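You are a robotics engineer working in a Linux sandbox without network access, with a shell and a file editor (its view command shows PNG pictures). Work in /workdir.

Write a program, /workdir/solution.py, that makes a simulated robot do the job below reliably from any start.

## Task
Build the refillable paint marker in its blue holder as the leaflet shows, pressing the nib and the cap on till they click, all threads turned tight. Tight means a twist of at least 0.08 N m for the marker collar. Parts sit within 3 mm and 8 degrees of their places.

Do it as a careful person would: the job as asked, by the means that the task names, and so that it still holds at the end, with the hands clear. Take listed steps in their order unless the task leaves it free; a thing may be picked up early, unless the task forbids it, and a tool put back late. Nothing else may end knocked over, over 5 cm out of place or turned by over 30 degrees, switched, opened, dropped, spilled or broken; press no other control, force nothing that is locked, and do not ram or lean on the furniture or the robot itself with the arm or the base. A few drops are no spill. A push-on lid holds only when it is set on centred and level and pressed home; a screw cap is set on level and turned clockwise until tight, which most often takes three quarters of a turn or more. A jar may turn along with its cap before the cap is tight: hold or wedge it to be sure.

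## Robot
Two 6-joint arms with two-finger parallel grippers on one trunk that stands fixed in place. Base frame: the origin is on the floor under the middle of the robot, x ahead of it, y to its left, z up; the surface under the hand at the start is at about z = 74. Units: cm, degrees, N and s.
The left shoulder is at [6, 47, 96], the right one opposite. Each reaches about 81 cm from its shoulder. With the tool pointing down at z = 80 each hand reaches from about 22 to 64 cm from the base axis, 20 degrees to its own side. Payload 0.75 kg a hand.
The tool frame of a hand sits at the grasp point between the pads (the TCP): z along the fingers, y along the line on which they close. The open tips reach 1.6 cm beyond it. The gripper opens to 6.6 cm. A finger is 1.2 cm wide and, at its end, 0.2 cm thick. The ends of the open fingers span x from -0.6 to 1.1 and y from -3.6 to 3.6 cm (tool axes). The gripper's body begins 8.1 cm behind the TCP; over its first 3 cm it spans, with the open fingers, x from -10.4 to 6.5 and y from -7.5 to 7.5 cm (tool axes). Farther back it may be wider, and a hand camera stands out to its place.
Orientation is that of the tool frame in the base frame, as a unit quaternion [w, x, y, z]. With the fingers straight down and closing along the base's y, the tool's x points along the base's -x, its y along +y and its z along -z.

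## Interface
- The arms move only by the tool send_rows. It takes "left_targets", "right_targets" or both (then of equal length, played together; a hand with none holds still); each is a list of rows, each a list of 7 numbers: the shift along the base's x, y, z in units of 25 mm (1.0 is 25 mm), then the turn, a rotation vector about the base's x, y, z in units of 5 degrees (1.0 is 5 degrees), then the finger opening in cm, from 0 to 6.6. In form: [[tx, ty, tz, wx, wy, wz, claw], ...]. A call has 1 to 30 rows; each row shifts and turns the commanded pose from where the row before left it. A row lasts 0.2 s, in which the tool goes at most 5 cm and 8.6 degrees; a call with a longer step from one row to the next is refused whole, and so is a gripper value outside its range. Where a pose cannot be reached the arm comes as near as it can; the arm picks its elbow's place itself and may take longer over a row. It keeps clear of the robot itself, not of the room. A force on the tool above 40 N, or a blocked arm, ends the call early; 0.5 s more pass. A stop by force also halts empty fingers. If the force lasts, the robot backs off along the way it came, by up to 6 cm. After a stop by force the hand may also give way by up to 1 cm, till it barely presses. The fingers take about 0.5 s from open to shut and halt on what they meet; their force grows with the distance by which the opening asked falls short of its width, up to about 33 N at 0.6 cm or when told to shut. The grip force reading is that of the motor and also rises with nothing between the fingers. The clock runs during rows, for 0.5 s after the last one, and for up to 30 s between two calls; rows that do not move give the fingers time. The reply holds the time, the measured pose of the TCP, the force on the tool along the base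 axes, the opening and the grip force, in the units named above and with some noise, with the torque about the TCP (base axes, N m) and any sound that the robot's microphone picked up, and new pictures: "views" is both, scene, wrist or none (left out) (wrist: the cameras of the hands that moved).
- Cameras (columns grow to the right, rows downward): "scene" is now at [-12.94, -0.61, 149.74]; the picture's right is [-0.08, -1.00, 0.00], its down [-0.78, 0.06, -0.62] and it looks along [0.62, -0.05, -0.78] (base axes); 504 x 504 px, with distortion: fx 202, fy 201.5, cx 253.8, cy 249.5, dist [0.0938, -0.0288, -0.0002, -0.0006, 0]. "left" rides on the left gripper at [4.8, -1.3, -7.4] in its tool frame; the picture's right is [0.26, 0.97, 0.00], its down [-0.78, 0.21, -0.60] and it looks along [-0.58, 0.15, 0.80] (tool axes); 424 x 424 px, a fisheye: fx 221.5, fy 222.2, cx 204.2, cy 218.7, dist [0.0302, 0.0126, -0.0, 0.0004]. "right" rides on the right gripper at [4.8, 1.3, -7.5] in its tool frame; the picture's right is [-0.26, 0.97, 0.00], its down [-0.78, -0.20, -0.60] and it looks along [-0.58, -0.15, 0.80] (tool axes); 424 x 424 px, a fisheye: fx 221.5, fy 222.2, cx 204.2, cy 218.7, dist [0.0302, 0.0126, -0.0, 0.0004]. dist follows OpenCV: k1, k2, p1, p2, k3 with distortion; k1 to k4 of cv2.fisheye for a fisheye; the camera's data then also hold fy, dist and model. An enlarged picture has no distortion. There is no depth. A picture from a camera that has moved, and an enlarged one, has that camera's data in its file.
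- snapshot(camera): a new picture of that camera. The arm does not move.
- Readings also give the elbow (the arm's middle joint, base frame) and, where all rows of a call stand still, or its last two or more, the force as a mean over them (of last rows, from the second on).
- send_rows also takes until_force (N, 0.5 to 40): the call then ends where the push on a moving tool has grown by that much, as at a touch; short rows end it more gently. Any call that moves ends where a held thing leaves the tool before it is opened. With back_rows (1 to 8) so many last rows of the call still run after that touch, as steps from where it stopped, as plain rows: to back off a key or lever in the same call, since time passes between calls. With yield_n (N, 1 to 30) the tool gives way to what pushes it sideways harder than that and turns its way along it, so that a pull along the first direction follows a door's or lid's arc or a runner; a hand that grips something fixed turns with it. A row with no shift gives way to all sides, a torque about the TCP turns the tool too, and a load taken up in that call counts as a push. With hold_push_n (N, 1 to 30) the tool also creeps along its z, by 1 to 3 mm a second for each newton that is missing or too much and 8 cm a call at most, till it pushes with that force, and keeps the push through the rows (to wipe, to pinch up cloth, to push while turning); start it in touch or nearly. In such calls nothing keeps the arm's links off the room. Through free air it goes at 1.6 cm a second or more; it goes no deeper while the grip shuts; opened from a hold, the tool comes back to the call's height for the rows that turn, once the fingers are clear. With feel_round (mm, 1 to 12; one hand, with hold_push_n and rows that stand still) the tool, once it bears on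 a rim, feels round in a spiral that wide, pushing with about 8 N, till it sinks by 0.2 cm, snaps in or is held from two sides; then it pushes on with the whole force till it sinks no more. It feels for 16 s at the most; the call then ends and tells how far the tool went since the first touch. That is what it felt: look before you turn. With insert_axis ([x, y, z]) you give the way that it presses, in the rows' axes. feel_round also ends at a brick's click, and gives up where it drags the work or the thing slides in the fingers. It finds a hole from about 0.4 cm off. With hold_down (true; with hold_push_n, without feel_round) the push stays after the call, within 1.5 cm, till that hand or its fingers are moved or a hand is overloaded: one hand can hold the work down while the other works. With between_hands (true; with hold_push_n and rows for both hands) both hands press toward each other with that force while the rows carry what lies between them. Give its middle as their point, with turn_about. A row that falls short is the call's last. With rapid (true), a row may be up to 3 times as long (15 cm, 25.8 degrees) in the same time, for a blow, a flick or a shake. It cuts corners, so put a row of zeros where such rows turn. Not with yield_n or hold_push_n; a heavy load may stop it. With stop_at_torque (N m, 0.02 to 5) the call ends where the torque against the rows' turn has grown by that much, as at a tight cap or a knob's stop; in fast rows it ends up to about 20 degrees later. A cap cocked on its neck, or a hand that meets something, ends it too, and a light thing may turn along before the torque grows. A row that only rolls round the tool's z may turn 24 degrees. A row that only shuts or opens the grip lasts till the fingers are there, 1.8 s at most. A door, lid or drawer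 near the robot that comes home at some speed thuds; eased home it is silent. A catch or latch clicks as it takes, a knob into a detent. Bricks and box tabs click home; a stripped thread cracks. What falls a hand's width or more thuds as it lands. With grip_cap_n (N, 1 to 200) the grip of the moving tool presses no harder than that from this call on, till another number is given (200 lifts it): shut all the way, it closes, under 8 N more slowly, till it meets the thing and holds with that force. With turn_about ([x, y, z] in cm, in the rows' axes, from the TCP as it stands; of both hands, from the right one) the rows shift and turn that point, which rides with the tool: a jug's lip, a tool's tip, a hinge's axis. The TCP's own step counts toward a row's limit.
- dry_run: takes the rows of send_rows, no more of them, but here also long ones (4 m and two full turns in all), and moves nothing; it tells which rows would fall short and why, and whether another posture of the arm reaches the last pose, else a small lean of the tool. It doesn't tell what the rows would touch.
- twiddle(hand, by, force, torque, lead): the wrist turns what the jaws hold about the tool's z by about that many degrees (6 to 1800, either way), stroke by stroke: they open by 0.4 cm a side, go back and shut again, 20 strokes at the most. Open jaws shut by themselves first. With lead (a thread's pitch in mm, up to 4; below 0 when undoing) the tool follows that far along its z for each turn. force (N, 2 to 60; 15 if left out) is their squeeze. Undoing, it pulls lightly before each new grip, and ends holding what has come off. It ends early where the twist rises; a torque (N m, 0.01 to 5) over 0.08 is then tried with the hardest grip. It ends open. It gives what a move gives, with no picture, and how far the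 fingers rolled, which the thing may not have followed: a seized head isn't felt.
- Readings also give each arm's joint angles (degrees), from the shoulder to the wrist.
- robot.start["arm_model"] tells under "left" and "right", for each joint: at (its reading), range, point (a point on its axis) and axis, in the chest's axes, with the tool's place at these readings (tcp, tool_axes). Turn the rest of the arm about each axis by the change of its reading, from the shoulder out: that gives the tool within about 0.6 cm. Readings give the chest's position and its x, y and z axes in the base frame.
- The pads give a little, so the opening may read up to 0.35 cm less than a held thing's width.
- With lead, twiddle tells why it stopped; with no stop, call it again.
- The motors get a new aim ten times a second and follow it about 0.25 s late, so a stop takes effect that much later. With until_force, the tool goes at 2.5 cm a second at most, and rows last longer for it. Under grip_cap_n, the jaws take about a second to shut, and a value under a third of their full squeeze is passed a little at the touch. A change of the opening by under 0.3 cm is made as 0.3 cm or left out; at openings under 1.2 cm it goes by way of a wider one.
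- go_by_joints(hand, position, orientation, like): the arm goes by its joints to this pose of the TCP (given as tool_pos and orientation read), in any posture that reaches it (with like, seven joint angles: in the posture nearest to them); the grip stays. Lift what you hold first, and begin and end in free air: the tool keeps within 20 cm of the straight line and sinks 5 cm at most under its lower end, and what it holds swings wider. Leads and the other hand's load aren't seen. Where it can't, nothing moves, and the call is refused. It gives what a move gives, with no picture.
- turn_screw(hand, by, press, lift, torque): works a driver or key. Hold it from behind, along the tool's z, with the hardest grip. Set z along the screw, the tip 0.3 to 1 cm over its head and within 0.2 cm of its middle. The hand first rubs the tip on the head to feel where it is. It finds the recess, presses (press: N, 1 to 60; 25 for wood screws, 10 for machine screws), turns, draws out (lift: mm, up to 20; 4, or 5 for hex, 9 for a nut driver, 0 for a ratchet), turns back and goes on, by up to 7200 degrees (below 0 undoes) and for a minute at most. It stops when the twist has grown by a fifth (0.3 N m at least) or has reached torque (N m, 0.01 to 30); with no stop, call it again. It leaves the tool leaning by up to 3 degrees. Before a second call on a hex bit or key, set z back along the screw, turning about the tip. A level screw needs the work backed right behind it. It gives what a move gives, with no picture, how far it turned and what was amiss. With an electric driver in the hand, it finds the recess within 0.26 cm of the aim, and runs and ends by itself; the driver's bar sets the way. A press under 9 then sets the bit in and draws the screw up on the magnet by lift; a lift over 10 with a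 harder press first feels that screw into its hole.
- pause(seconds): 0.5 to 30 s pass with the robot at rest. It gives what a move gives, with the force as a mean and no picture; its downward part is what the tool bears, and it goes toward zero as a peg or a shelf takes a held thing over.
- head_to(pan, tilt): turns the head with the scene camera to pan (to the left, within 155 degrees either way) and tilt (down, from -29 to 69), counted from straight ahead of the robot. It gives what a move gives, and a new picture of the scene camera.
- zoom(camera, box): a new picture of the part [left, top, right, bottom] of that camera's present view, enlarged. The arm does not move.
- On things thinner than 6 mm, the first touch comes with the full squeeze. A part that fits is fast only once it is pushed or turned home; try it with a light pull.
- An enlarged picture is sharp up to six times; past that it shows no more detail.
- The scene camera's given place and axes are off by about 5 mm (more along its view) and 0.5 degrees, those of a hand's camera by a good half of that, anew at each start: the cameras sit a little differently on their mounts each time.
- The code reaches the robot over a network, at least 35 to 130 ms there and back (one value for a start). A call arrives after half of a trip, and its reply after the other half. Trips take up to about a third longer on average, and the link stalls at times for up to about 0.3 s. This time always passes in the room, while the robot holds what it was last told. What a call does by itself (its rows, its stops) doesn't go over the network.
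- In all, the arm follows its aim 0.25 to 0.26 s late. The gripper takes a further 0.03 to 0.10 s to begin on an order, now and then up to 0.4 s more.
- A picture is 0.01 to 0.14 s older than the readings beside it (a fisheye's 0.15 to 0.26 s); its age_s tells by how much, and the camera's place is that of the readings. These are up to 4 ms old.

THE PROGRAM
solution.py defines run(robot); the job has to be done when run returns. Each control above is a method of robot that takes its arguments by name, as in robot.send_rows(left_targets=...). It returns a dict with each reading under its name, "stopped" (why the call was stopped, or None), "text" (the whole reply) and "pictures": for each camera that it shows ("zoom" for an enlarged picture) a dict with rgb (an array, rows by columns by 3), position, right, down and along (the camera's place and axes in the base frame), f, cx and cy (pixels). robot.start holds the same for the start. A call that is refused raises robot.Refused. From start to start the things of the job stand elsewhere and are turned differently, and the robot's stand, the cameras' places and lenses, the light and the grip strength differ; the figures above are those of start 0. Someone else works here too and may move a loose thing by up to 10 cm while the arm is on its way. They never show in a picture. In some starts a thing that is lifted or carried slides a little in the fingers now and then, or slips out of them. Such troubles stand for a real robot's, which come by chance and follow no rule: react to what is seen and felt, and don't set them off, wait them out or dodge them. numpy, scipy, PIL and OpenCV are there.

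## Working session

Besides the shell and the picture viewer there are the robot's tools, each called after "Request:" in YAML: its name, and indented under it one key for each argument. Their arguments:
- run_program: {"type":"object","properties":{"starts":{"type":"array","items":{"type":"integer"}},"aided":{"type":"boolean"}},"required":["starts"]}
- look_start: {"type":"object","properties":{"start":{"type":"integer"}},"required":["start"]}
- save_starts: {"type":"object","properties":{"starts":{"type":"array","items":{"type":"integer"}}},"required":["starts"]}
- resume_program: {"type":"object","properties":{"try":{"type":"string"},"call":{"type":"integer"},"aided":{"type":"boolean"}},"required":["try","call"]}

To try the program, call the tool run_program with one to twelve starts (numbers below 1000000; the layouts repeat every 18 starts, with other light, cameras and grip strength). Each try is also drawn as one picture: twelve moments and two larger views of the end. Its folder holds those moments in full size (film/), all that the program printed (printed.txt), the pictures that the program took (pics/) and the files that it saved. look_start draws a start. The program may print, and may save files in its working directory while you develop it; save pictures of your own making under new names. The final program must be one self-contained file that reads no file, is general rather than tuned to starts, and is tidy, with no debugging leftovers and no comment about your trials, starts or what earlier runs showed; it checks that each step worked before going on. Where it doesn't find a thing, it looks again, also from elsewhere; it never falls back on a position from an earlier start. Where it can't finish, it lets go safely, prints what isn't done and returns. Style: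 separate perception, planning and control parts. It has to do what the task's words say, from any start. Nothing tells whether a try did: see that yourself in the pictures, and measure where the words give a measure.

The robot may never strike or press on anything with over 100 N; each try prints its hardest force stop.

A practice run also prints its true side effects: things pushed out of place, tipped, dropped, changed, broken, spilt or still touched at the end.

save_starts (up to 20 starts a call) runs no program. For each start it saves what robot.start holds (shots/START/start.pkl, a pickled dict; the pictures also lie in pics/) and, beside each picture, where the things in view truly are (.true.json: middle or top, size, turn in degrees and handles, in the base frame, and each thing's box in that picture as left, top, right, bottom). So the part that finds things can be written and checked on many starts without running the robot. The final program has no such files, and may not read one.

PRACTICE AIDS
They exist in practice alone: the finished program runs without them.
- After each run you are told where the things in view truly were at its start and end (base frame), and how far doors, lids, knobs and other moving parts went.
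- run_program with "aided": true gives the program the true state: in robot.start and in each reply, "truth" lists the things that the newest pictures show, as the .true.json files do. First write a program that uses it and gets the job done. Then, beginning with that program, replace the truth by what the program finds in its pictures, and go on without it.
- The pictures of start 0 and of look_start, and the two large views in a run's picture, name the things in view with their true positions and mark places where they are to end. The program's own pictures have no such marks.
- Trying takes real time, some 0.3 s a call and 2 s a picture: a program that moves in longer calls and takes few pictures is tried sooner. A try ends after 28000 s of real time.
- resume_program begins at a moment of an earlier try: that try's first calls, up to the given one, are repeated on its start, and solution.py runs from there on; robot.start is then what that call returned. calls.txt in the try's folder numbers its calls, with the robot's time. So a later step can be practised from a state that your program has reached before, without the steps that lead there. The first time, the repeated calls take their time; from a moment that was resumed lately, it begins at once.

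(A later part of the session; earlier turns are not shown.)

```bash
cd /workdir && cat src/25_survey.py src/27_closeup.py
```

```text
# ======================================================================
# Perception: finding the things on the table
# ======================================================================

def log_colours(rgb):
    return np.log(np.asarray(rgb, np.float32) + 6)


def rough_holder(view, table):
    """The holder's rough pose: a blue disc at its place on a wood-coloured board."""
    colours = log_colours(cv2.GaussianBlur(view.rgb, (0, 0), 1.0))
    warmth = colours[..., 0] - colours[..., 2]
    places = grid_points((26, 64, 39), (-35, 35, 71), (table + BOARD_THICKNESS,) * 2 + (1,))

    def mean_warmth(points, yaw):
        return view.sample(warmth, view.project(places[:, None] + points @ rot_z(yaw).T)).mean(axis=1)

    circle = heading(np.arange(0, 360, 30.0))
    disc = mean_warmth(np.r_[circle * 2, circle * 4] + UP * 1.6, 0)
    rim = np.array([(x, y, 0) for x, y in grid_points((-12, 6.5, 5), (-21, 21, 2))]
                   + [(6.5, y, 0) for y in (-16, -11, 11, 16)])
    beyond = rim + np.where(np.abs(rim[:, 1:2]) > 20, [0, 3, 0] * np.sign(rim), [3.5, 0, 0])
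    yaws = np.arange(-30, 31, 5.0)
    score = np.array([mean_warmth(circle * 8 * [0.9, 1, 0] - [1, 0, 0], yaw) - disc
                      + mean_warmth(rim, yaw) - mean_warmth(beyond, yaw) for yaw in yaws])
    turn, place = np.unravel_index(score.argmax(), score.shape)
    return pose_of(places[place], rot_z(yaws[turn]))


def fit_board(views, rough):
    """Fits holder and board. Gives their pose set level, and the change of the cameras' poses that goes with it."""
    body = placed(HOLDER + [BOARD]) + STANDS
    spread, about = freedom(1.0, [0.6, 0.6, 3]), rough[:3, 3]
    fit = fit_pose(body, rough, views[:1], spread, about, reaches=(5, 4, 3, 2))
    fit = fit_pose(body, rough, views[1:], spread, about, reaches=(10, 7, 5, 3, 2, 2), start=fit.pose)
    level = pose_of(fit.pose[:3, 3], rot_z(azimuth(fit.pose[:3, 0])))
    return Fit(level, fit.match), level @ inverse(fit.pose)


def follow_holder(view, scene):
    """The holder's present pose: it is loose, so it may have been moved or turned."""
    body, spread = scene.marker(), freedom([0.5, 0.5, 0.001], [0.001, 0.001, 5])
    fit = fit_pose(body, scene.holder, [view], spread, scene.holder[:3, 3], scene.loose_bodies(), (6, 4, 3, 2, 2))
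    if fit.match < 0.4:
        middle = slide_to_edges(body, scene.holder, view, scene.holder[:3, 3], 13.0)[:3, 3]
        place = view.at_height(view.project(middle), scene.holder[2, 3])
        fit = best_fit([fit] + [fit_pose(body, pose_of(place, rot_z(turn)), [view], spread, place, reaches=(6, 4, 3, 2, 2))
                                for turn in (0, 20, -20)])
    change = twist_between(scene.holder, fit.pose)
    log('holder', fit.match, change)  # dev
    return fit.pose if fit.match > 0.4 and (np.hypot(*change[:2]) > 0.15 or abs(change[5]) > 2) else scene.holder


def find_leaflet(view, holder):
    """The leaflet's pose: a bright sheet that stands on the darker table behind the board."""
    table = holder[2, 3] - BOARD_THICKNESS
    light = log_colours(cv2.GaussianBlur(view.rgb, (0, 0), 0.7))[..., 2]
    places = apply(holder, grid_points((9, 38, 59), (-20, 20, 81), (-BOARD_THICKNESS,) * 2 + (1,)))
    half = LEAFLET_WIDTH / 2
    inside, outside = (np.r_[grid_points((0, 0, 1), (-half + 1, half - 1, 14), (d, d, 1)),
                             grid_points((0, 0, 1), (d - half, half - d, 2), (1, 13, 5))] for d in (0.5, -0.9))
    best = (0.15, None)
    for yaw in np.arange(-30, 31, 1.5):
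        rotation = holder[:3, :3] @ rot_z(yaw) @ rot_y(LEAFLET_LEAN)
        within, without = (view.sample(light, view.project(places[:, None] + p @ rotation.T)) for p in (inside, outside))
        score = np.clip(within - without, -0.1, 0.5).mean(axis=1)
        if score.max() > best[0]:
            best = (score.max(), pose_of(np.r_[places[score.argmax(), :2], table], rotation))
    return best[1]


def outline_mask(view, body, grow=0):
    """The pixels that a body covers."""
    mask = np.zeros((view.size,) * 2, np.uint8)
    for solid, pose in body:
        points = apply(pose, solid.hull)
        points = points[unit(points - view.eye) @ view.pose[:3, 2] > 0.1]
        if len(points) > 2:
            cv2.fillConvexPoly(mask, cv2.convexHull(np.clip(view.project(points), -4e3, 4e3).round().astype(np.int32)), 1)
    return cv2.dilate(mask, cv2.getStructuringElement(cv2.MORPH_ELLIPSE, (2 * grow + 1,) * 2)) > 0


# Brightness, red over green and blue over green, as logarithms and against the board's wood, with their spreads.
COLOURS = {'black': ((-1.4, -0.13, 0.28), (0.5, 0.2, 0.25)), 'pink': ((-0.35, 0.8, 0.7), (0.5, 0.25, 0.2)),
           'white': ((0.3, -0.15, 0.25), (0.4, 0.09, 0.11)), 'blue': ((-0.25, -0.62, 0.68), (0.45, 0.22, 0.2)),
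           'yellow': ((-0.1, 0.0, -0.65), (0.5, 0.12, 0.25)), 'grey': ((-0.35, -0.15, 0.28), (0.45, 0.07, 0.09)),
           'felt': ((0.05, -0.12, 0.21), (0.45, 0.07, 0.09)), 'steel': ((-0.1, -0.09, 0.16), (0.5, 0.1, 0.12)),
           'navy': ((-0.45, -0.38, 0.49), (0.45, 0.09, 0.1)), 'dark pink': ((-1.4, 1.1, 0.85), (0.45, 0.4, 0.3)),
           'dark grey': ((-1.25, -0.18, 0.32), (0.45, 0.1, 0.12)), 'dark yellow': ((-1.1, 0.07, -0.85), (0.6, 0.15, 0.4))}


def wood_colour(view, board):
    pixels = view.project(apply(board, grid_points((-14, 6, 11), (-21, 21, 22), (0, 0, 1))))
    colours = log_colours(view.sample(view.rgb, pixels[view.within(pixels)][None])[0])
    warmth = colours[:, 0] - colours[:, 2]
    return np.median(colours[warmth >= np.median(warmth)], axis=0)


def likeness(colours, wood, name):
    """From 0 to 1, how well the picture's colours suit the named one."""
    red, green, blue = np.moveaxis(log_colours(colours) - wood, -1, 0)
    mean, spread = np.array(COLOURS[name], np.float32)
    return np.exp(-0.5 * (((np.stack([(red + green + blue) / 3, red - green, blue - green], axis=-1) - mean)
                           / spread) ** 2).sum(axis=-1))


def visible_skin(body, view, hiders=(), gap=4.0):
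    """The pixels at which a body's faces show, and the names of their colours."""
    found = []
    for solid, pose in body:
        points, names = solid.skin(apply(inverse(pose), view.eye), gap / view.scale(pose[:3, 3]))
        found.append((apply(pose, points), names))
    points, names = (np.concatenate(x) for x in zip(*found))
    keep = view.within(view.project(points)) & unhidden(points, view.eye, list(body) + list(hiders))
    return view.project(points[keep]), names[keep]


def colour_match(body, view, wood, hiders=()):
    """From 0 to 1, how well the view shows a body's colours; each colour counts by the root of its area."""
    pixels, names = visible_skin(body, view, hiders)
    if not len(pixels):
        return 0.0
    colours = view.sample(view.rgb, pixels[None])[0]
    kinds, counts = np.unique(names, return_counts=True)
    return float(np.average([likeness(colours[names == name], wood, name).mean() for name in kinds], weights=counts ** 0.5))


def glint(view, wood, pose):
    """From 0 to 1, how brightly the ball shines. It mirrors what is round it, so from afar it has no outline."""
    spots = view.project(BALL.middle(pose) + grid_points((-0.4, 0.4, 9), (-0.4, 0.4, 9), (0, 0, 1)))
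    return float(np.clip((log_colours(view.sample(view.rgb, spots[None])) - wood).min(axis=2).max() / 0.25, 0, 1))


def stances(part):
    """The ways in which a part can rest: upright, upside down and on its side."""
    count = 2 * max(int(3 * part.height), 6)
    return [np.eye(3)] if part is BALL else [np.eye(3), rot_y(180)] + [lying(360 * k / count) for k in range(count)]


def variants(part, pose):
    """Poses that look much like this one: the barrel's flats may face other ways."""
    return [pose @ pose_of(rotation=rot_z(a)) for a in ((0, 20, 40) if part is BARREL and abs(pose[2, 2]) > 0.7 else (0,))]


def right_way_up(part, pose):
    """The ring is the same upside down, and the ball every way."""
    if part is BALL:
        return pose_of(part.middle(pose) - UP * part.radius)
    return turned(pose, from_rotvec(pose[:3, 0] * 180), part.middle(pose)) if part is RING and pose[2, 2] < 0 else pose


def rest_on_ray(scene, part, rotation, view, pixel):
    """The pose in which the part, turned like this, rests with its middle seen at this pixel."""
    above = part.middle(part.resting(rotation, np.zeros(3)))[2]
    levels = scene.table + np.array([0, BOARD_THICKNESS, BOARD_THICKNESS + PEDESTAL_SEAT, BOARD_THICKNESS + HOLDER[0].high])
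    places = np.array([view.at_height(pixel, level + above) - UP * above for level in levels])
    return part.resting(rotation, places[np.argmin(np.abs(scene.floor(places) - levels) - 1e-3 * levels)])


class Search:
    """Looks for parts in one view, first by spots of their colours and then by their shapes in every stance."""

    def __init__(self, view, wood, scene, hiders=()):
        self.view, self.wood, self.scene = view, wood, scene
        self.smooth = cv2.GaussianBlur(view.rgb, (0, 0), 0.8)
        self.likes = {}
        self.edges = np.array([view.edge_map(22.5 * b, 1.2) for b in range(8)])
        pixels = grid_points(*[(0, view.size - 1, view.size)] * 2).reshape(view.size, view.size, 2)
        x, y, _ = np.moveaxis(apply(inverse(scene.board), view.at_height(pixels, scene.table + 1.5)), -1, 0)
        leaflet = placed([] if scene.leaflet is None else [LEAFLET], scene.leaflet)
        free = (x > -30) & (x < 25) & (np.abs(y) < 45) & view.within(pixels) \
            & ~outline_mask(view, list(hiders) + leaflet + carried(scene.marker()[1:], scene.holder), 2)
        board = outline_mask(view, placed([BOARD], scene.board)).astype(np.uint8)
        rim = cv2.morphologyEx(board, cv2.MORPH_GRADIENT, np.ones((7, 7))) > 0
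        self.busy = cv2.dilate(self.edges.max(axis=0) ** 2 * ~rim * free, np.ones((5, 5)))

    def colour_maps(self, part):
        """For each of the part's colours, where it shows outside the other parts."""
        free = ~outline_mask(self.view, self.scene.loose_bodies(part), 1)
        names = {name for solid in part.solids for name in solid.colours}
        self.likes.update({name: likeness(self.smooth, self.wood, name) for name in names - set(self.likes)})
        return {name: self.likes[name] * free for name in names}

    def spots(self, part):
        """Pixels round which the part's colours are thickest, each with its weight."""
        evidence = np.max(list(self.colour_maps(part).values()), axis=0) * self.busy
        below = self.view.at_height(self.view.centre, self.scene.table)
        radius = (part.radius * part.height) ** 0.5 * self.view.focal[0] / min(np.linalg.norm(below - self.view.eye),
                                                                               1.5 * (self.view.eye - below)[2])
        evidence = cv2.GaussianBlur(evidence.astype(np.float32), (0, 0), min(0.6 * radius, 30), borderType=cv2.BORDER_CONSTANT)
        peaks = np.argwhere((evidence == cv2.dilate(evidence, np.ones((9, 9)))) & (evidence > 0.02))
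        return [(evidence[y, x], np.array([x, y], float)) for y, x in peaks]

    def slide(self, part, rotation, pixel, likes):
        """The best place near a pixel for the part in one stance, with a rough score."""
        view, pose = self.view, rest_on_ray(self.scene, part, rotation, self.view, pixel)
        body, gap = placed(part.solids, pose), max(0.09 * part.height * view.scale(pose[:3, 3]), 3)
        points, normals = visible_edges(body, view, gap=0.7 * gap)
        skin, names = visible_skin(body, view, gap=gap)
        if len(points) < 8 or len(skin) < 3:
            return 0.0, pose
        reach = min(0.3 * part.height + 0.4, 2.5) * view.scale(pose[:3, 3])
        shifts = grid_points(*[(-reach, reach, int(min(1.3 * reach, 50)) + 1)] * 2)

        def mean_of(maps, layers, pixels):
            x, y = np.clip((pixels + shifts[:, None]).round().astype(int), 0, view.size - 1).transpose(2, 0, 1)
            return maps[layers, y, x].mean(axis=1)

        score = mean_of(self.edges, np.round(azimuth(normals) / 22.5).astype(int) % 8, view.project(points)) \
            * (0.2 + mean_of(likes[1], [likes[0].index(name) for name in names], skin))
        return score.max(), rest_on_ray(self.scene, part, rotation, view, pixel + shifts[score.argmax()])

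    def examine(self, part, pixel):
        """The likeliest pose of a part near a pixel."""
        maps = self.colour_maps(part)
        likes = list(maps), np.array(list(maps.values()))
        rough = [self.slide(part, rotation, pixel, likes) for rotation in stances(part)]
        best = sorted(rough[1:], key=lambda r: -r[0])[:4] + rough[:1]
        return best_fit(self.confirm(part, start) for _, pose in best for start in variants(part, pose))

    def confirm(self, part, pose):
        """Fits a part near a pose. The match tells of its edges, its colours, how much of it shows and how it stands."""
        hiders = self.scene.surroundings(part)
        fit = Fit(pose, glint(self.view, self.wood, pose)) if part is BALL else fit_pose(
            placed(part.solids), pose, [self.view], freedom([0.3, 0.3, 0.05], [2, 2, 8]), part.middle(pose), hiders,
            reaches=(5, 4, 3, 2, 2))
        hull = apply(fit.pose, part.hull)
        shown = np.mean(self.view.within(self.view.project(hull)) & unhidden(hull + UP * 0.1, self.view.eye, hiders))
        fit.match *= colour_match(placed(part.solids, fit.pose), self.view, self.wood, hiders) * min(1.15 * shown, 1) \
            * (1 if fit.pose[2, 2] > 0.7 else 0.8)
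        return fit


def find_part(part, searches, expected=None):
    """A part's pose, or None. It is first looked for where it is expected."""
    best = Fit(None, 0.18)
    for search in searches if expected is not None else ():
        if search.view.within(search.view.project(part.middle(expected))):
            best = best_fit([best, search.confirm(part, expected)])
    spots = sorted(((weight, search, pixel) for search in searches for weight, pixel in search.spots(part)),
                   key=lambda spot: -spot[0]) if best.match < 0.33 else []
    for _, search, pixel in spots[:7]:
        best = best_fit([best, search.examine(part, pixel)])
        if best.match > 0.4:
            break
    return best


# ======================================================================
# Perception: close looks with a hand's camera
# ======================================================================

def locate_hand(view, tool, scene, hiders, lost):
    """Where the tool truly is, from the board and the marker in its camera's picture."""
    body, spread = scene.fixtures(), freedom(2, 5) if lost else freedom(0.5, 1)
    starts = swing_to_edges(body, np.eye(4), view, hiders) if lost else [None]
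    fit = best_fit(fit_pose(body, np.eye(4), [view], spread, tool[:3, 3], hiders, (10, 8, 6, 4, 3, 2, 2), start)
                   for start in starts)
    return Fit(inverse(fit.pose) @ tool, fit.match, fit.doubt)


def sight_loose(view, wood, scene, part, hiders):
    """The exact pose of a loose part that is near where the scene has it. One that lies may point either way."""
    body, pose = placed(part.solids), scene.loose[part]
    middle, hiders = part.middle(pose), hiders + scene.loose_bodies(part) + scene.fixtures()[1:-1]
    poses = variants(part, pose) + ([turned(pose, rot_z(180), middle)] if abs(pose[2, 2]) < 0.7 else [])
    fits = []
    for start in poses:
        start = slide_to_edges(body, start, view, middle, 1.0, (0.88, 0.92, 0.96, 1, 1.04, 1.08, 1.12), hiders)
        fit = fit_pose(body, start, [view], freedom(0.4, [3, 3, 10]), part.middle(start), hiders, (14, 9, 6, 4, 3, 2, 2))
        fits.append((fit.match * (0.5 + colour_match(carried(body, fit.pose), view, wood, hiders)), fit))
    log('  ways', [(round(w, 2), round(f.match, 2)) for w, f in fits])  # dev
    fit = max(fits, key=lambda pair: pair[0])[1]
    middle, ray = part.middle(fit.pose), unit(part.middle(fit.pose) - view.eye)
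    gap = apply(fit.pose, part.hull)[:, 2].min() - scene.floor(middle)
    log('  gap', gap, fit.doubt)  # dev
    if abs(gap) < 0.6:
        fit.pose = shifted(fit.pose, ray * gap / -ray[2] * (1.0 if part is BALL else 0.5))
    return fit


def centred(part, hold):
    """A hold as it is once the shutting fingers have pushed the part to the middle between them."""
    return shifted(hold, [0, -apply(hold, UP * part.grips[0][0])[1], 0])


def squashed(part, direction, share):
    """The body of a part that is pressed flat along a direction of its frame, and bulges a little across it."""
    along = unit(direction * [1, 1, 0])
    across = np.cross(UP, along)
    return placed(part.solids, pose_of(rotation=np.eye(3) + (1 - share) * (np.outer(across, across) / 4 - np.outer(along, along))))


def sight_held(view, tool, part, hold, hiders):
    """The pose of a part between the fingers, which may have slid or swung there."""
    bodies, pose = [squashed(part, hold[1, :3], share) for share in part.squashes], tool @ hold
    grip, across = apply(pose, UP * part.grips[0][0]), tool[:3, 1]
    front = unit(np.cross(across, pose[:3, 2]))
    spread = freedom([0.2, 0.06, 0.2], [1.5, 6, 3], np.c_[front, across, np.cross(front, across)])
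    fits = [fit_pose(body, pose, [view], spread, grip, hiders) for body in bodies]
    for good, reach, swings in ((0.78, 0.5, (0, -6, 6)), (0.5, 1.5, (0, -12, 12, -24, 24, -40, 40))):
        if best_fit(fits).match < good:
            starts = [slide_to_edges(bodies[0], turned(pose, from_rotvec(across * swing), grip), view, grip, reach,
                                     (0.94, 0.97, 1, 1.03, 1.06), hiders) for swing in swings]
            fits += [fit_pose(body, pose, [view], spread * 3 * reach, grip, hiders, start=start)
                     for start in starts for body in bodies]
    return max(fits, key=lambda fit: fit.match - 0.1 * np.linalg.norm(part.middle(fit.pose) - part.middle(pose)))


def sight_marker(view, scene, hiders, but=None):
    """The exact pose of the holder with what is built in it, true above all at its top."""
    body, top = scene.marker(but), apply(scene.holder, UP * scene.top)
    best = fit_pose(body, scene.holder, [view], freedom(0.15, [0.4, 0.4, 2]), top, hiders)
    if best.match < 0.55:
        start = slide_to_edges(body, scene.holder, view, top, 1.5, (0.98, 1, 1.02), hiders)
        best = best_fit([best] + [fit_pose(body, start @ pose_of(rotation=rot_z(turn)), [view], freedom(0.15, [1, 1, 5]),
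                                           apply(start, UP * scene.top), hiders) for turn in (0, -15, 15)])
    return best


def sight_fitted(view, scene, marker, part, hiders):
    """The pose of a part that sits on the marker's axis, somewhere between its seat and its mouth."""
    body, hiders = placed(part.solids), hiders + carried(scene.marker(part), marker)
    fits = [fit_pose(body, raised(marker, height), [view], freedom([0.04, 0.04, 0.3], [1.5, 1.5, 2]),
                     apply(marker, UP * (height + part.height / 2)), hiders)
            for height in np.arange(part.seat, part.mouths[0], 0.25)]
    return best_fit(fits)


def ball_in_bore(view, wood, mouth):
    """Whether a view straight down the barrel shows the ball's glint; the empty bore is black."""
    spots = view.project(mouth + grid_points((-0.4, 0.4, 41), (-0.4, 0.4, 41), (0, 0, 1)))
    brightest = view.sample(cv2.GaussianBlur(view.rgb, (0, 0), 1.5), spots[None]).min(axis=2).max()
    log('bore', brightest, np.exp(wood.mean()))  # dev
    return brightest > 0.55 * np.exp(wood.mean())
```

```bash
cd /workdir && cat src/30_planning.py src/40_control.py
```

```text
# ======================================================================
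# Planning
# ======================================================================

class HeightMap:
    """The height of everything on the table but one part: exact, and widened by a close and by a wide margin."""
    CELL, CORNER, SIZE = 0.2, np.array([0.0, -80.0]), (500, 800)

    def __init__(self, scene, but=None):
        x, y = np.meshgrid(*(c + self.CELL * np.arange(n) for c, n in zip(self.CORNER, self.SIZE)), indexing='ij')
        points = np.stack([x, y, np.full(x.shape, scene.table)], axis=-1)
        heights = np.where(x < PLATE_EDGE, PLATE_TOP, scene.floor(points)).astype(np.float32)
        if scene.leaflet is not None:
            back, along = (points - scene.leaflet[:3, 3]) @ heading(azimuth(scene.leaflet[:3, 2])), \
                apply(inverse(scene.leaflet), points)[..., 1]
            rise = np.clip((back + 0.5) / np.tan(np.radians(LEAFLET_LEAN)), 0, LEAFLET_LENGTH * scene.leaflet[2, 2])
            heights = np.maximum(heights, scene.table + rise * (np.abs(along) < LEAFLET_WIDTH / 2 + 0.5), dtype=np.float32)
        for solid, pose in carried(STANDS, scene.board) + carried(scene.marker(but), scene.holder) + scene.loose_bodies(but):
            skin = apply(pose, solid.shell)
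            np.maximum.at(heights, self.cells(skin), skin[:, 2])
        self.exact, self.close, self.wide = (cv2.dilate(heights, cv2.getStructuringElement(cv2.MORPH_ELLIPSE, (size, size)))
                                             for size in (1, 3, 13))

    def cells(self, points):
        cells = np.clip(np.round((points[..., :2] - self.CORNER) / self.CELL).astype(int), 0, np.array(self.SIZE) - 1)
        return cells[..., 0], cells[..., 1]

    def clearance(self, tools, points, layer):
        """For each tool pose, the least height of the points above one layer of the map."""
        at = points @ np.swapaxes(tools[..., :3, :3], -1, -2) + tools[..., None, :3, 3]
        return (at[..., 2] - layer[self.cells(at)]).min(axis=-1)

    def headroom(self, tools, opening, load=np.zeros((0, 3))):
        """How far the hand, with the points of its load, is above all that comes within the wide margin."""
        return np.minimum(self.clearance(tools, np.r_[finger_points(opening), load], self.wide),
                          self.clearance(tools, PALM_POINTS, self.wide) - 0.5)


@cache
def finger_points(opening):
    """Points on the skin of both fingers."""
    corners = finger(1, opening).corners
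    found = [grid_points((-2.1, 2.8, 5), (opening / 2 + 0.4, opening / 2 + 3.0, 3), (-7.0, -4.5, 3))]
    for t in (0, 0.08, 0.18, 0.3, 0.45, 0.62, 0.8, 1):
        a, b, c, d = corners[:4] + t * (corners[4:] - corners[:4])
        found += [np.linspace(p, q, 2 + int(np.linalg.norm(p - q) / (0.5 + t)), endpoint=False)
                  for p, q in ((a, b), (b, d), (d, c), (c, a))]
    return np.concatenate(found + [points * [1, -1, 1] for points in found])


# The gripper's rail, the bracket on one side of it, the camera on the other, and the wrist.
PALM_POINTS = np.r_[grid_points((-3.0, 3.0, 4), (-7.5, 7.5, 8), (-11.1, -8.1, 2)),
                    grid_points((-10.5, -4.5, 4), (-2.6, 2.6, 3), (-13.0, -8.3, 3)),
                    grid_points((4.5, 6.5, 2), (-2.5, 2.5, 3), (-9.0, -6.6, 2)),
                    grid_points((-3.3, 3.3, 3), (-3.3, 3.3, 3), (-16.0, -13.5, 2)),
                    grid_points((-5.0, 5.0, 4), (-5.0, 5.0, 4), (-25.0, -19.0, 2))]
LEANS, SPINS = np.arange(-130, 131, 10.0), np.arange(0, 360, 10.0)
WIDE_OPEN = 6.6


def opening_for(part):
    return part.width + 1.1


def strain(q):
    """A cost for postures near the limits of the joints or a straight elbow or wrist; infinite beyond them."""
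    shoulder, elbow, roll, pitch, twist = np.moveaxis(q[..., 1:], -1, 0)
    allowed = (shoulder < 66) & (elbow > 27) & (elbow < 165) & (pitch > 14) & (pitch < 118) \
        & (np.abs(roll) < 160) & (np.abs(twist) < 165)
    cost = (np.maximum(55 - elbow, 0) / 18) ** 2 + (np.maximum(35 - pitch, 0) / 15) ** 2 \
        + (roll / 130) ** 2 + (twist / 130) ** 2
    return np.where(allowed, cost, np.inf)


def grasp_pose(grip, lean, spin):
    """The tool in the frame of the part. It leans from the part's axis by lean, toward the direction spin."""
    rotation = rot_z(spin) @ rot_y(180 - lean)
    return pose_of(UP * grip[0] - rotation @ np.array([PAD_X + grip[2], 0, FINGERTIP - grip[1]]), rotation)


def grasps_of(part):
    """The tool's poses in the frame of a part, by hold and by spin; and the lean of each hold."""
    holds = [(grip, lean) for grip in part.grips for lean in LEANS]
    return np.array([grasp_pose(grip, lean, SPINS) for grip, lean in holds]), np.array([lean for _, lean in holds])


def grasp_frame(pose):
    """The pose turned about its axis so that, if it lies, its x points down."""
    axis = pose[:3, 2]
    return pose_of(pose[:3, 3], rot_z(azimuth(axis) if abs(axis[2]) < 0.95 else 0) @ rot_y(
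        angle_between(axis, UP) if abs(axis[2]) < 0.95 else 90 - 90 * np.sign(axis[2])))


def hand_cost(links, heights, tools, opening, lift):
    """What it costs to have the tool at these poses and to raise it from there; infinite where it can't be."""
    able = (np.abs(tools[..., 2, 1]) < 0.4) & (tools[..., 2, 2] < -0.2)
    cost = np.full(able.shape, np.inf)
    cost[able] = np.maximum(*(strain(links.joints(shifted(tools[able], UP * up))) for up in (0, lift))) \
        + (tools[able, 2, 1] / 0.15) ** 2
    able = np.isfinite(cost)
    tools = tools[able]
    for fine, wider, finger_layer, palm_layer, above in ((np.inf, 0, heights.exact, heights.close, 0.3),
                                                         (6.0, 0, heights.close, heights.wide, 0.5),
                                                         (1.0, 0.8, heights.close, heights.wide, 2.5)):
        cost[able] += np.where((heights.clearance(tools, finger_points(opening + wider), finger_layer) < 0.05)
                               | (heights.clearance(tools, PALM_POINTS, palm_layer) < above), fine, 0)
    return cost


def lean_cost(lean):
    """A slight lean shows the camera best how a part meets the marker."""
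    return np.where((lean > -1) & (lean < 71), np.maximum(np.abs(lean - 21) - 5, 0) ** 2 / 400, np.inf)


def release_height(part):
    return part.rest + (0.35 if part is VALVE else 0.2)


def seating_cost(links, heights, scene, part, tools):
    """The cost of tool poses, given in the frame of the part, for setting that part into the marker."""
    low = release_height(part)
    return hand_cost(links, heights, raised(scene.holder, low) @ tools, part.width + 0.8, scene.top + 2.5 - low)


def staging_poses(scene, heights, part):
    """Poses in which a part can be put down on the board with room round it, and the risk of each."""
    places = apply(scene.board, grid_points((-14, 4, 10), (-18, 18, 19), (0, 0, 1)))
    radii = np.array([1.5, 2.5, 3.5, 4.5, 5.5, 7.0])
    round_them = places[:, None, None] + radii[:, None, None] * heading(np.arange(0, 360, 20.0))
    free = np.cumprod((heights.wide[heights.cells(round_them)] < places[0, 2] + 0.3).all(axis=2), axis=1).sum(axis=1)
    free *= heights.wide[heights.cells(places)] < places[0, 2] + 0.3
    chosen = []
    for k in np.argsort(-free + 0.02 * np.linalg.norm(places - scene.holder[:3, 3], axis=1)):
        if free[k] and len(chosen) < 8 and all(flat_distance(places[k], places[j]) > 5.9 for j in chosen):
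            chosen.append(k)
    found = []
    for k in chosen:
        found.append((part.resting(np.eye(3), places[k]), 0.0 if part.stands_well else 5.0))
        for direction in np.arange(0, 360, 30.0) if part is not BALL else ():
            span = places[k] + np.outer(np.linspace(-0.5, 0.5, 9) * part.height, heading(direction))
            if scene.on_board(span).all() and heights.wide[heights.cells(span)].max() < places[0, 2] + 0.3:
                found.append((part.resting(lying(direction), places[k]), 0.5))
    return np.array([pose for pose, _ in found]), np.array([risk for _, risk in found])


@dataclass
class Leg:
    """One arm takes a part with the tool at this pose and brings it to the goal or, without one, to the marker."""
    side: str
    tool: np.ndarray
    goal: np.ndarray
    cost: float


def plan_leg(scene, linkages, part, surcharge):
    """The first leg of the cheapest way of a loose part to the marker, or None.

    On that way it may be put down twice, to be taken in another hold or by the other hand."""
    regrasp = 3.0
    heights, (grasps, leans), sides = HeightMap(scene, part), grasps_of(part), list(linkages)

    def costs(pose):
        return np.array([hand_cost(links, heights, grasp_frame(pose) @ grasps, opening_for(part), 5.0)
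                         for links in linkages.values()]) + (0.15 * (np.arange(len(leans)) >= len(LEANS)) + (leans < 0))[:, None]

    fees = np.array([surcharge[side] for side in sides])[:, None]
    taking = costs(scene.loose[part])
    seating = np.array([seating_cost(links, heights, scene, part, grasps) for links in linkages.values()])
    seating = seating.reshape(len(sides), -1, 6, 6).min(axis=2).max(axis=2) if part is BARREL else seating.min(axis=2)
    seating = seating + lean_cost(leans) + fees
    start, goals = taking.min(axis=2), [None]
    total = (start + seating)[None]
    if total.min() > regrasp + 2:
        stages, risks = staging_poses(scene, heights, part)
        table = np.array([costs(pose).min(axis=2) for pose in stages]).reshape(-1, *start.shape)
        to_go = (table + seating).min(axis=(1, 2)) + regrasp + risks
        onward = (table[:, None] + table + fees).min(axis=(2, 3)) + to_go
        to_go = np.minimum(to_go, onward.min(axis=1, initial=np.inf) + regrasp + risks)
        total, goals = np.r_[total, start + table + fees + to_go[:, None, None]], goals + list(stages)
    goal, side, hold = np.unravel_index(total.argmin(), total.shape)
    if np.isfinite(total.min()):
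        tool = grasp_frame(scene.loose[part]) @ grasps[hold, taking[side, hold].argmin()]
        return Leg(sides[side], tool, goals[goal], total.min())
    return None


def plan_seating(scene, links, part, hold):
    """The turn about the marker's axis at which a held part is best set in, or None."""
    turns = np.arange(0, 360, 60.0 if part is BARREL else 10.0)
    cost = seating_cost(links, HeightMap(scene, part), scene, part, pose_of(rotation=rot_z(turns)) @ inverse(hold))
    return turns[cost.argmin()] if np.isfinite(cost.min()) else None


def plan_setting_down(scene, links, part, hold, goal=None):
    """The pose in which a held part is best put down, at the goal if that can be; or None."""
    heights = HeightMap(scene, part)
    for poses, risks in ([([goal], [0.0])] if goal is not None else []) + [staging_poses(scene, heights, part)]:
        places = [np.r_[part.middle(pose)[:2], scene.board[2, 3]] for pose in poses]
        options = np.array([[part.resting(pose[:3, :3] @ rot_z(turn), place) for turn in SPINS]
                            for pose, place in zip(poses, places)]).reshape(-1, 4, 4)
        cost = hand_cost(links, heights, options @ inverse(hold), opening_for(part), 5.0) + np.repeat(risks, len(SPINS))
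        if np.isfinite(cost).any():
            return options[cost.argmin()]
    return None


def plan_clasp(scene, linkages, part, surcharge, sweeps=(0,)):
    """How a part on the marker is best held, to be turned through one of the sweeps (in steps of spin).

    Gives the arm, the tool's pose in the frame of the part at the start of the sweep, and its angle."""
    heights, (grasps, leans) = HeightMap(scene, part), grasps_of(part)
    tools = pose_of(scene.holder[:3, 3] + UP * part.seat) @ grasps
    best = (np.inf, None)
    for side, links in linkages.items():
        cost = hand_cost(links, heights, tools, opening_for(part), 7.0) + surcharge[side] \
            + (lean_cost(leans) + (leans / 20) ** 2 / 2 + 0.3 * (np.arange(len(leans)) >= len(LEANS)))[:, None]
        twist = links.joints(tools)[..., 5]
        for sweep in sweeps:
            unbroken = np.abs(np.roll(twist, sweep, axis=1) - twist) < 10 * sweep + 90
            worst = np.max([np.roll(cost, k, axis=1) for k in range(sweep + 1)], axis=0) + 30 / (sweep + 1)
            worst[~unbroken] = np.inf
            if worst.min() < best[0]:
                best = (worst.min(), (side, grasps[np.unravel_index(worst.argmin(), worst.shape)], 10.0 * sweep))
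    return best[1]


def plan_view(links, heights, mount, target, swing=0.0):
    """A pose of the tool, swung from the arm's own direction, from which its camera sees round a point; or None."""
    outward = azimuth(target - links.shoulder)
    yaw, tilt, distance = grid_points((-60, 60, 9), (0, 40, 5), (21, 36, 4)).T
    rotations = rot_z(outward + yaw) @ rot_y(180 - tilt)
    tools = pose_of(target - rotations @ unit([-0.35, 0, 1]) * distance[:, None] - rotations @ mount[:3, 3], rotations)
    cost = strain(links.joints(tools)) + distance / 6 + np.abs(tilt - 12) / 25 + np.abs(yaw - swing) / 12
    cost[(heights.headroom(tools, WIDE_OPEN) < 3) | (tools[:, 2, 3] < target[2] + 12)] = np.inf
    return (tools[cost.argmin()], cost.min()) if np.isfinite(cost.min()) else (None, np.inf)


def plan_bore_view(links, heights, mount, eye):
    """A pose of the tool that has its camera at the eye, with what lies straight below in the picture; or None."""
    yaw, tilt, spin = grid_points((-40, 40, 5), (0, 40, 9), (-150, 150, 11)).T
    rotations = rot_z(azimuth(eye - links.shoulder) + yaw) @ rot_y(180 - tilt) @ rot_z(spin)
    tools = pose_of(eye - rotations @ mount[:3, 3], rotations)
    down = -rotations[:, 2]
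    cost = strain(links.joints(tools)) + (spin / 150) ** 2
    cost[(down @ mount[:3, 2] < 0.7) | (down[:, 0] < -0.3) | (heights.headroom(tools, WIDE_OPEN) < 1.5)] = np.inf
    return tools[cost.argmin()] if np.isfinite(cost.min()) else None


def transit(links, heights, start, end, opening, load):
    """Joint goals from one posture to another, with the arm raised and drawn in as far as the things ask."""
    t = np.linspace(0, 1, 41)[:, None]
    hump = np.minimum(np.minimum(t, 1 - t) * 5, 1)
    best = (-np.inf, None)
    for rise, fold in ((0, 0), (3, 0), (6, 0), (10, 0), (12, 10), (15, 0), (20, 18), (22, 5), (30, 25), (40, 35)):
        way = start + (end - start) * np.clip(t * 1.4 - 0.2, 0, 1) + hump * np.array([0, -rise, fold, 0, 0, 0])
        room = heights.headroom(links.pose(way), opening, load)
        needed = np.minimum(2.0, np.where(t[:, 0] < 0.5, room[0], room[-1]) - 0.3 + 3 * hump[:, 0])
        if (room - needed).min() > best[0]:
            best = ((room - needed).min(), way[[6, 8, 32, 34, 40]] if rise else way[-1:])
        if best[0] >= 0:
            break
    return best[1]


# ======================================================================
# Control
# ======================================================================

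class Setback(Exception):
    """A step did not work."""


class Lag:
    """How far each joint's aim has to lead it: a sag, and a play in the sense of its motion."""
    SCATTER = np.array([0.07, 0.12, 0.15, 0.1, 0.15, 0.15])
    PLAY = np.array([0.15, 0.7, 0.45, 0.1, 0.2, 0.2])

    def __init__(self):
        self.values = np.c_[[0, -0.9, -0.5, 0, 0, 0], self.PLAY]
        self.doubt = np.zeros((6, 2, 2))
        self.loosen(1.0, 1.0)

    def loosen(self, sag, play=0.0):
        self.doubt[:, 0, 0] += (sag * self.PLAY) ** 2
        self.doubt[:, 1, 1] += (0.5 * play * self.PLAY) ** 2

    def lead(self, sense):
        return self.values[:, 0] + sense * self.values[:, 1]

    def note(self, lag, sense, slid):
        surprise = lag - self.lead(sense)
        telling = (sense != 0) & (slid | (surprise * sense > 0))
        row = np.c_[np.ones(6), sense]
        spread = np.einsum('jab,jb->ja', self.doubt, row)
        gain = spread / ((spread * row).sum(axis=1) + self.SCATTER ** 2)[:, None] * telling[:, None]
        self.values += gain * surprise[:, None]
        self.values[:, 1] = np.clip(self.values[:, 1], 0.2 * self.PLAY, 2.5 * self.PLAY)
        self.doubt -= gain[:, :, None] * spread[:, None, :]


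class Arm:
    """Moves one arm by its joints. They stick, so each is aimed past its goal by the lag that it has shown."""
    ROW_UNITS = np.repeat([2.5, 5.0], 3)
    STIFFNESS = np.array([43.0, 265.0, 227.0, 10.4, 37.1, 10.4])
    NEGLIGIBLE = np.array([0.025, 0.06, 0.08, 0.1, 0.08, 0.15])

    def __init__(self, robot, side):
        self.robot, self.side = robot, side
        self.reply = robot.start
        self.links = Linkage(robot.start['arm_model'][side]['point'][1] + np.array(robot.start['chest position']))
        self.lag = Lag()
        self.aim, self.aim_known = self.joints, False
        self.opening = self.width
        self.load, self.hold = None, None
        self.parked, self.wood, self.clicked = False, None, False
        self.lens = View(robot.start['pictures'][side])
        self.mount = inverse(self.links.nominal_pose(self.joints)) @ self.lens.pose
        self.mount = fit_mount([(robot.start['pictures'][side], self.width)], self.mount)

    @property
    def joints(self):
        w, x, y, z = self.reply[self.side + '_orientation']
        return self.links.nominal_joints(pose_of(self.reply[self.side + '_tool_pos'],
                                                 Rotation.from_quat([x, y, z, w]).as_matrix()))

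    @property
    def pose(self):
        return self.links.pose(self.joints)

    @property
    def width(self):
        return self.reply[self.side + '_gripper_width']

    @property
    def holding(self):
        """Whether the fingers are as far apart as the load asks."""
        return self.load is not None and -0.55 < self.width - self.load.width < 0.3

    def hiders(self, with_load=True):
        load = placed(self.load.solids, self.pose @ self.hold) if self.load and with_load else []
        return finger_hiders(self.pose, self.width) + load

    def load_points(self):
        return apply(self.hold, self.load.hull[::2]) if self.load else np.zeros((0, 3))

    def send(self, aims, **options):
        """Sends one row for each set of joint aims."""
        poses = self.links.nominal_pose(np.array([self.aim, *aims]))
        rows = [np.r_[twist_between(a, b) / self.ROW_UNITS, self.opening].tolist() for a, b in zip(poses, poses[1:])]
        for first in range(0, len(rows), 30):
            self.reply = self.robot.send_rows(**{self.side + '_targets': rows[first:first + 30]}, **options)
            self.aim = aims[min(first + 30, len(rows)) - 1]
            sound = str(self.reply.get('heard'))
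            self.clicked = (self.clicked or 'snap' in sound or 'click' in sound) and 'pop' not in sound
            if self.reply['stopped']:
                self.aim, self.aim_known = self.joints + self.lag.lead(0), False
                self.lag.loosen(1.0)
                raise Setback(f"the {self.side} arm stopped: {self.reply['stopped']}")

    def stepped(self, aims):
        """The way through the aims, cut into rows of a length that the robot takes."""
        rows = []
        for start, end in zip([self.aim, *aims], aims):
            poses = self.links.nominal_pose(np.linspace(start, end, 9))
            shift = 8 * np.linalg.norm(np.diff(poses[:, :3, 3], axis=0), axis=1).max()
            turn = 8 * np.linalg.norm(to_rotvec(poses[1:, :3, :3] @ poses[:-1, :3, :3].transpose(0, 2, 1)), axis=1).max()
            count = int(np.ceil(max(shift / 3.5, turn / 7.5, np.abs(end - start).max() / 9, 1)))
            rows += list(np.linspace(start, end, count + 1)[1:])
        return rows

    def follow(self, goals, free=True, rest=0, **options):
        """Goes through the joint goals and rests for some rows; free tells that nothing is touched on the way."""
        before, goals = self.joints, np.array(goals)
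        sense, turning, aims = np.zeros(6), before, []
        for goal in goals:
            going = np.abs(goal - turning) > self.NEGLIGIBLE
            sense, turning = np.where(going, np.sign(goal - turning), sense), np.where(going, goal, turning)
            aims.append(goal + self.lag.lead(sense))
        self.send(self.stepped(aims) + aims[-1:] * rest, **options)
        change = min(0.12 + np.abs(goals[-1] - before).max() / 25, 1.0)
        self.lag.loosen(change, change)
        if free:
            self.lag.note(self.aim - self.joints, sense, (self.joints - before) * sense > 0.1)

    def slide(self, goal, pace=1.0, **options):
        """Goes along a straight line, pace cm to the row."""
        start = self.pose
        twist = twist_between(start, goal)
        count = int(np.ceil(max(np.linalg.norm(twist[:3]) / pace, np.linalg.norm(twist[3:]) / 6, 3)))
        line = np.array([moved(start, twist * k / count, start[:3, 3]) for k in range(1, count + 1)])
        self.follow(self.links.joints(line), **options)

    def settle(self, goal, sideways=0.06, upright=0.12, point=np.zeros(3), tries=6):
        """Corrects the arm till a point of the tool is near enough to where the goal pose has it."""
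        for _ in range(tries):
            miss = apply(self.pose, point) - apply(goal, point)
            if np.hypot(miss[0], miss[1]) < sideways and abs(miss[2]) < upright:
                return
            self.slide(goal, pace=0.5)

    def levers(self, point):
        """How far a point of the tool moves for a degree of each joint."""
        q = self.joints
        here = apply(self.links.pose(q), point)
        return np.array([(apply(self.links.pose(q + 0.01 * e), point) - here) * 100 for e in np.eye(6)])

    def press(self, point, most, deepest):
        """Bears straight down at a point of the tool, harder and harder, till something clicks, the force
        reads most or the point has sunk by deepest."""
        q, start = self.joints, self.pose
        sinking, *sideways = (self.links.joints(shifted(start, 0.1 * way)) * 10 - self.links.joints(start) * 10
                              for way in (-UP, *np.eye(3)[:2]))
        give = -self.levers(point)[:, 2] * (180 / np.pi) ** 2 / 100 / self.STIFFNESS
        base, trim = q + self.lag.lead(np.clip(sinking / 0.2, -1, 1)), np.zeros(6)
        for force in np.arange(2.0, 45.0, 2.5):
            drift = apply(self.pose, point) - apply(start, point)
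            trim -= 0.7 * drift[:2] @ sideways
            self.send(list(np.linspace(self.aim, base - sinking * drift[2] + give * force + trim, 4)[1:]))
            log('  press', force, apply(self.pose, point) - apply(start, point), self.reply[self.side + '_wrist_force'], self.width, self.reply.get('heard'))  # dev
            if self.clicked or self.reply[self.side + '_wrist_force'][2] > most or drift[2] < -deepest:
                break
        self.send(list(np.linspace(self.aim, self.joints + self.lag.lead(0), 5)[1:]))

    def wind(self, tool, centre, angle, sink, twist):
        """Turns the tool from a pose clockwise round an upright axis, sinking. Tells whether it met that twist."""
        shares = np.linspace(0, 1, int(angle / 6) + 1)[1:]
        goals = [self.links.joints(shifted(turned(tool, rot_z(-angle * t), centre), -UP * sink * t)) for t in shares]
        try:
            self.follow(goals, free=False, stop_at_torque=twist)
        except Setback:
            if 'torque' not in self.reply['stopped']:
                raise
            return True
        return False

    def entry_steps(self, point, target):
        """Turns of waist, shoulder and one more joint that bring a point of the tool to the target, and how
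        far the point lies beside the arc along which the shoulder alone would take it there."""
        q, levers = self.joints, self.levers(point)
        outward = np.abs(levers @ unit(np.cross(levers[0], levers[1])))
        used = [0, 1, 2 if outward[3:5].max() < 0.17 else 3 + int(np.argmax(outward[3:5]))]
        steps = np.zeros(6)
        for _ in range(2):
            steps[used] += np.linalg.solve(levers[used].T, target - apply(self.links.pose(q + steps), point))
        return steps, float(np.linalg.norm((steps * [1, 0, 1, 1, 1, 1] @ levers)[:2]))

    def line_up(self, point, target, tolerance, tries=8):
        for _ in range(tries):
            steps, beside = self.entry_steps(point, target)
            if beside < tolerance:
                return
            self.follow(np.linspace(self.joints, self.joints + steps * [1, 0, 1, 1, 1, 1], 4)[1:])

    def dip(self, point, height):
        """Lowers a point of the tool to a height with the shoulder alone, which keeps it on a known arc."""
        q = self.joints
        here, lower = (apply(self.links.pose(q + [0, turn, 0, 0, 0, 0]), point)[2] for turn in (0, 1))
        self.follow(np.linspace(q, q + [0, (height - here) / (lower - here), 0, 0, 0, 0], 6)[1:], free=False)

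    def take_bearings(self):
        """Gives the robot the present aim outright, so that the rows count from a known pose again."""
        if not self.aim_known:
            pose = self.links.nominal_pose(self.aim)
            x, y, z, w = Rotation.from_matrix(pose[:3, :3]).as_quat().tolist()
            self.reply = self.robot.go_by_joints(hand=self.side, position=pose[:3, 3].tolist(), orientation=[w, x, y, z],
                                                 like=list(self.reply[self.side + '_joint angles']))
            self.aim_known = True
            self.lag = Lag()

    def grip(self, opening, force=200):
        self.opening = float(opening)
        self.send([self.aim], grip_cap_n=force)

    def look(self):
        return View(self.robot.snapshot(camera=self.side)['pictures'][self.side], self.pose @ self.mount)

    def look_at(self, points, margin=0.0):
        """An enlarged picture that holds the points, with a margin in cm."""
        self.lens.pose = self.pose @ self.mount
        pixels = self.lens.project(points)
        low, high = pixels.min(axis=0), pixels.max(axis=0)
        half = np.clip((high - low).max() / 2 + margin * self.lens.scale(np.mean(points, axis=0)), 36, 150)
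        middle = np.clip((low + high) / 2, half, self.lens.size - half)
        reply = self.robot.zoom(camera=self.side, box=np.r_[middle - half, middle + half].tolist())
        return View(reply['pictures']['zoom'], self.lens.pose)
```

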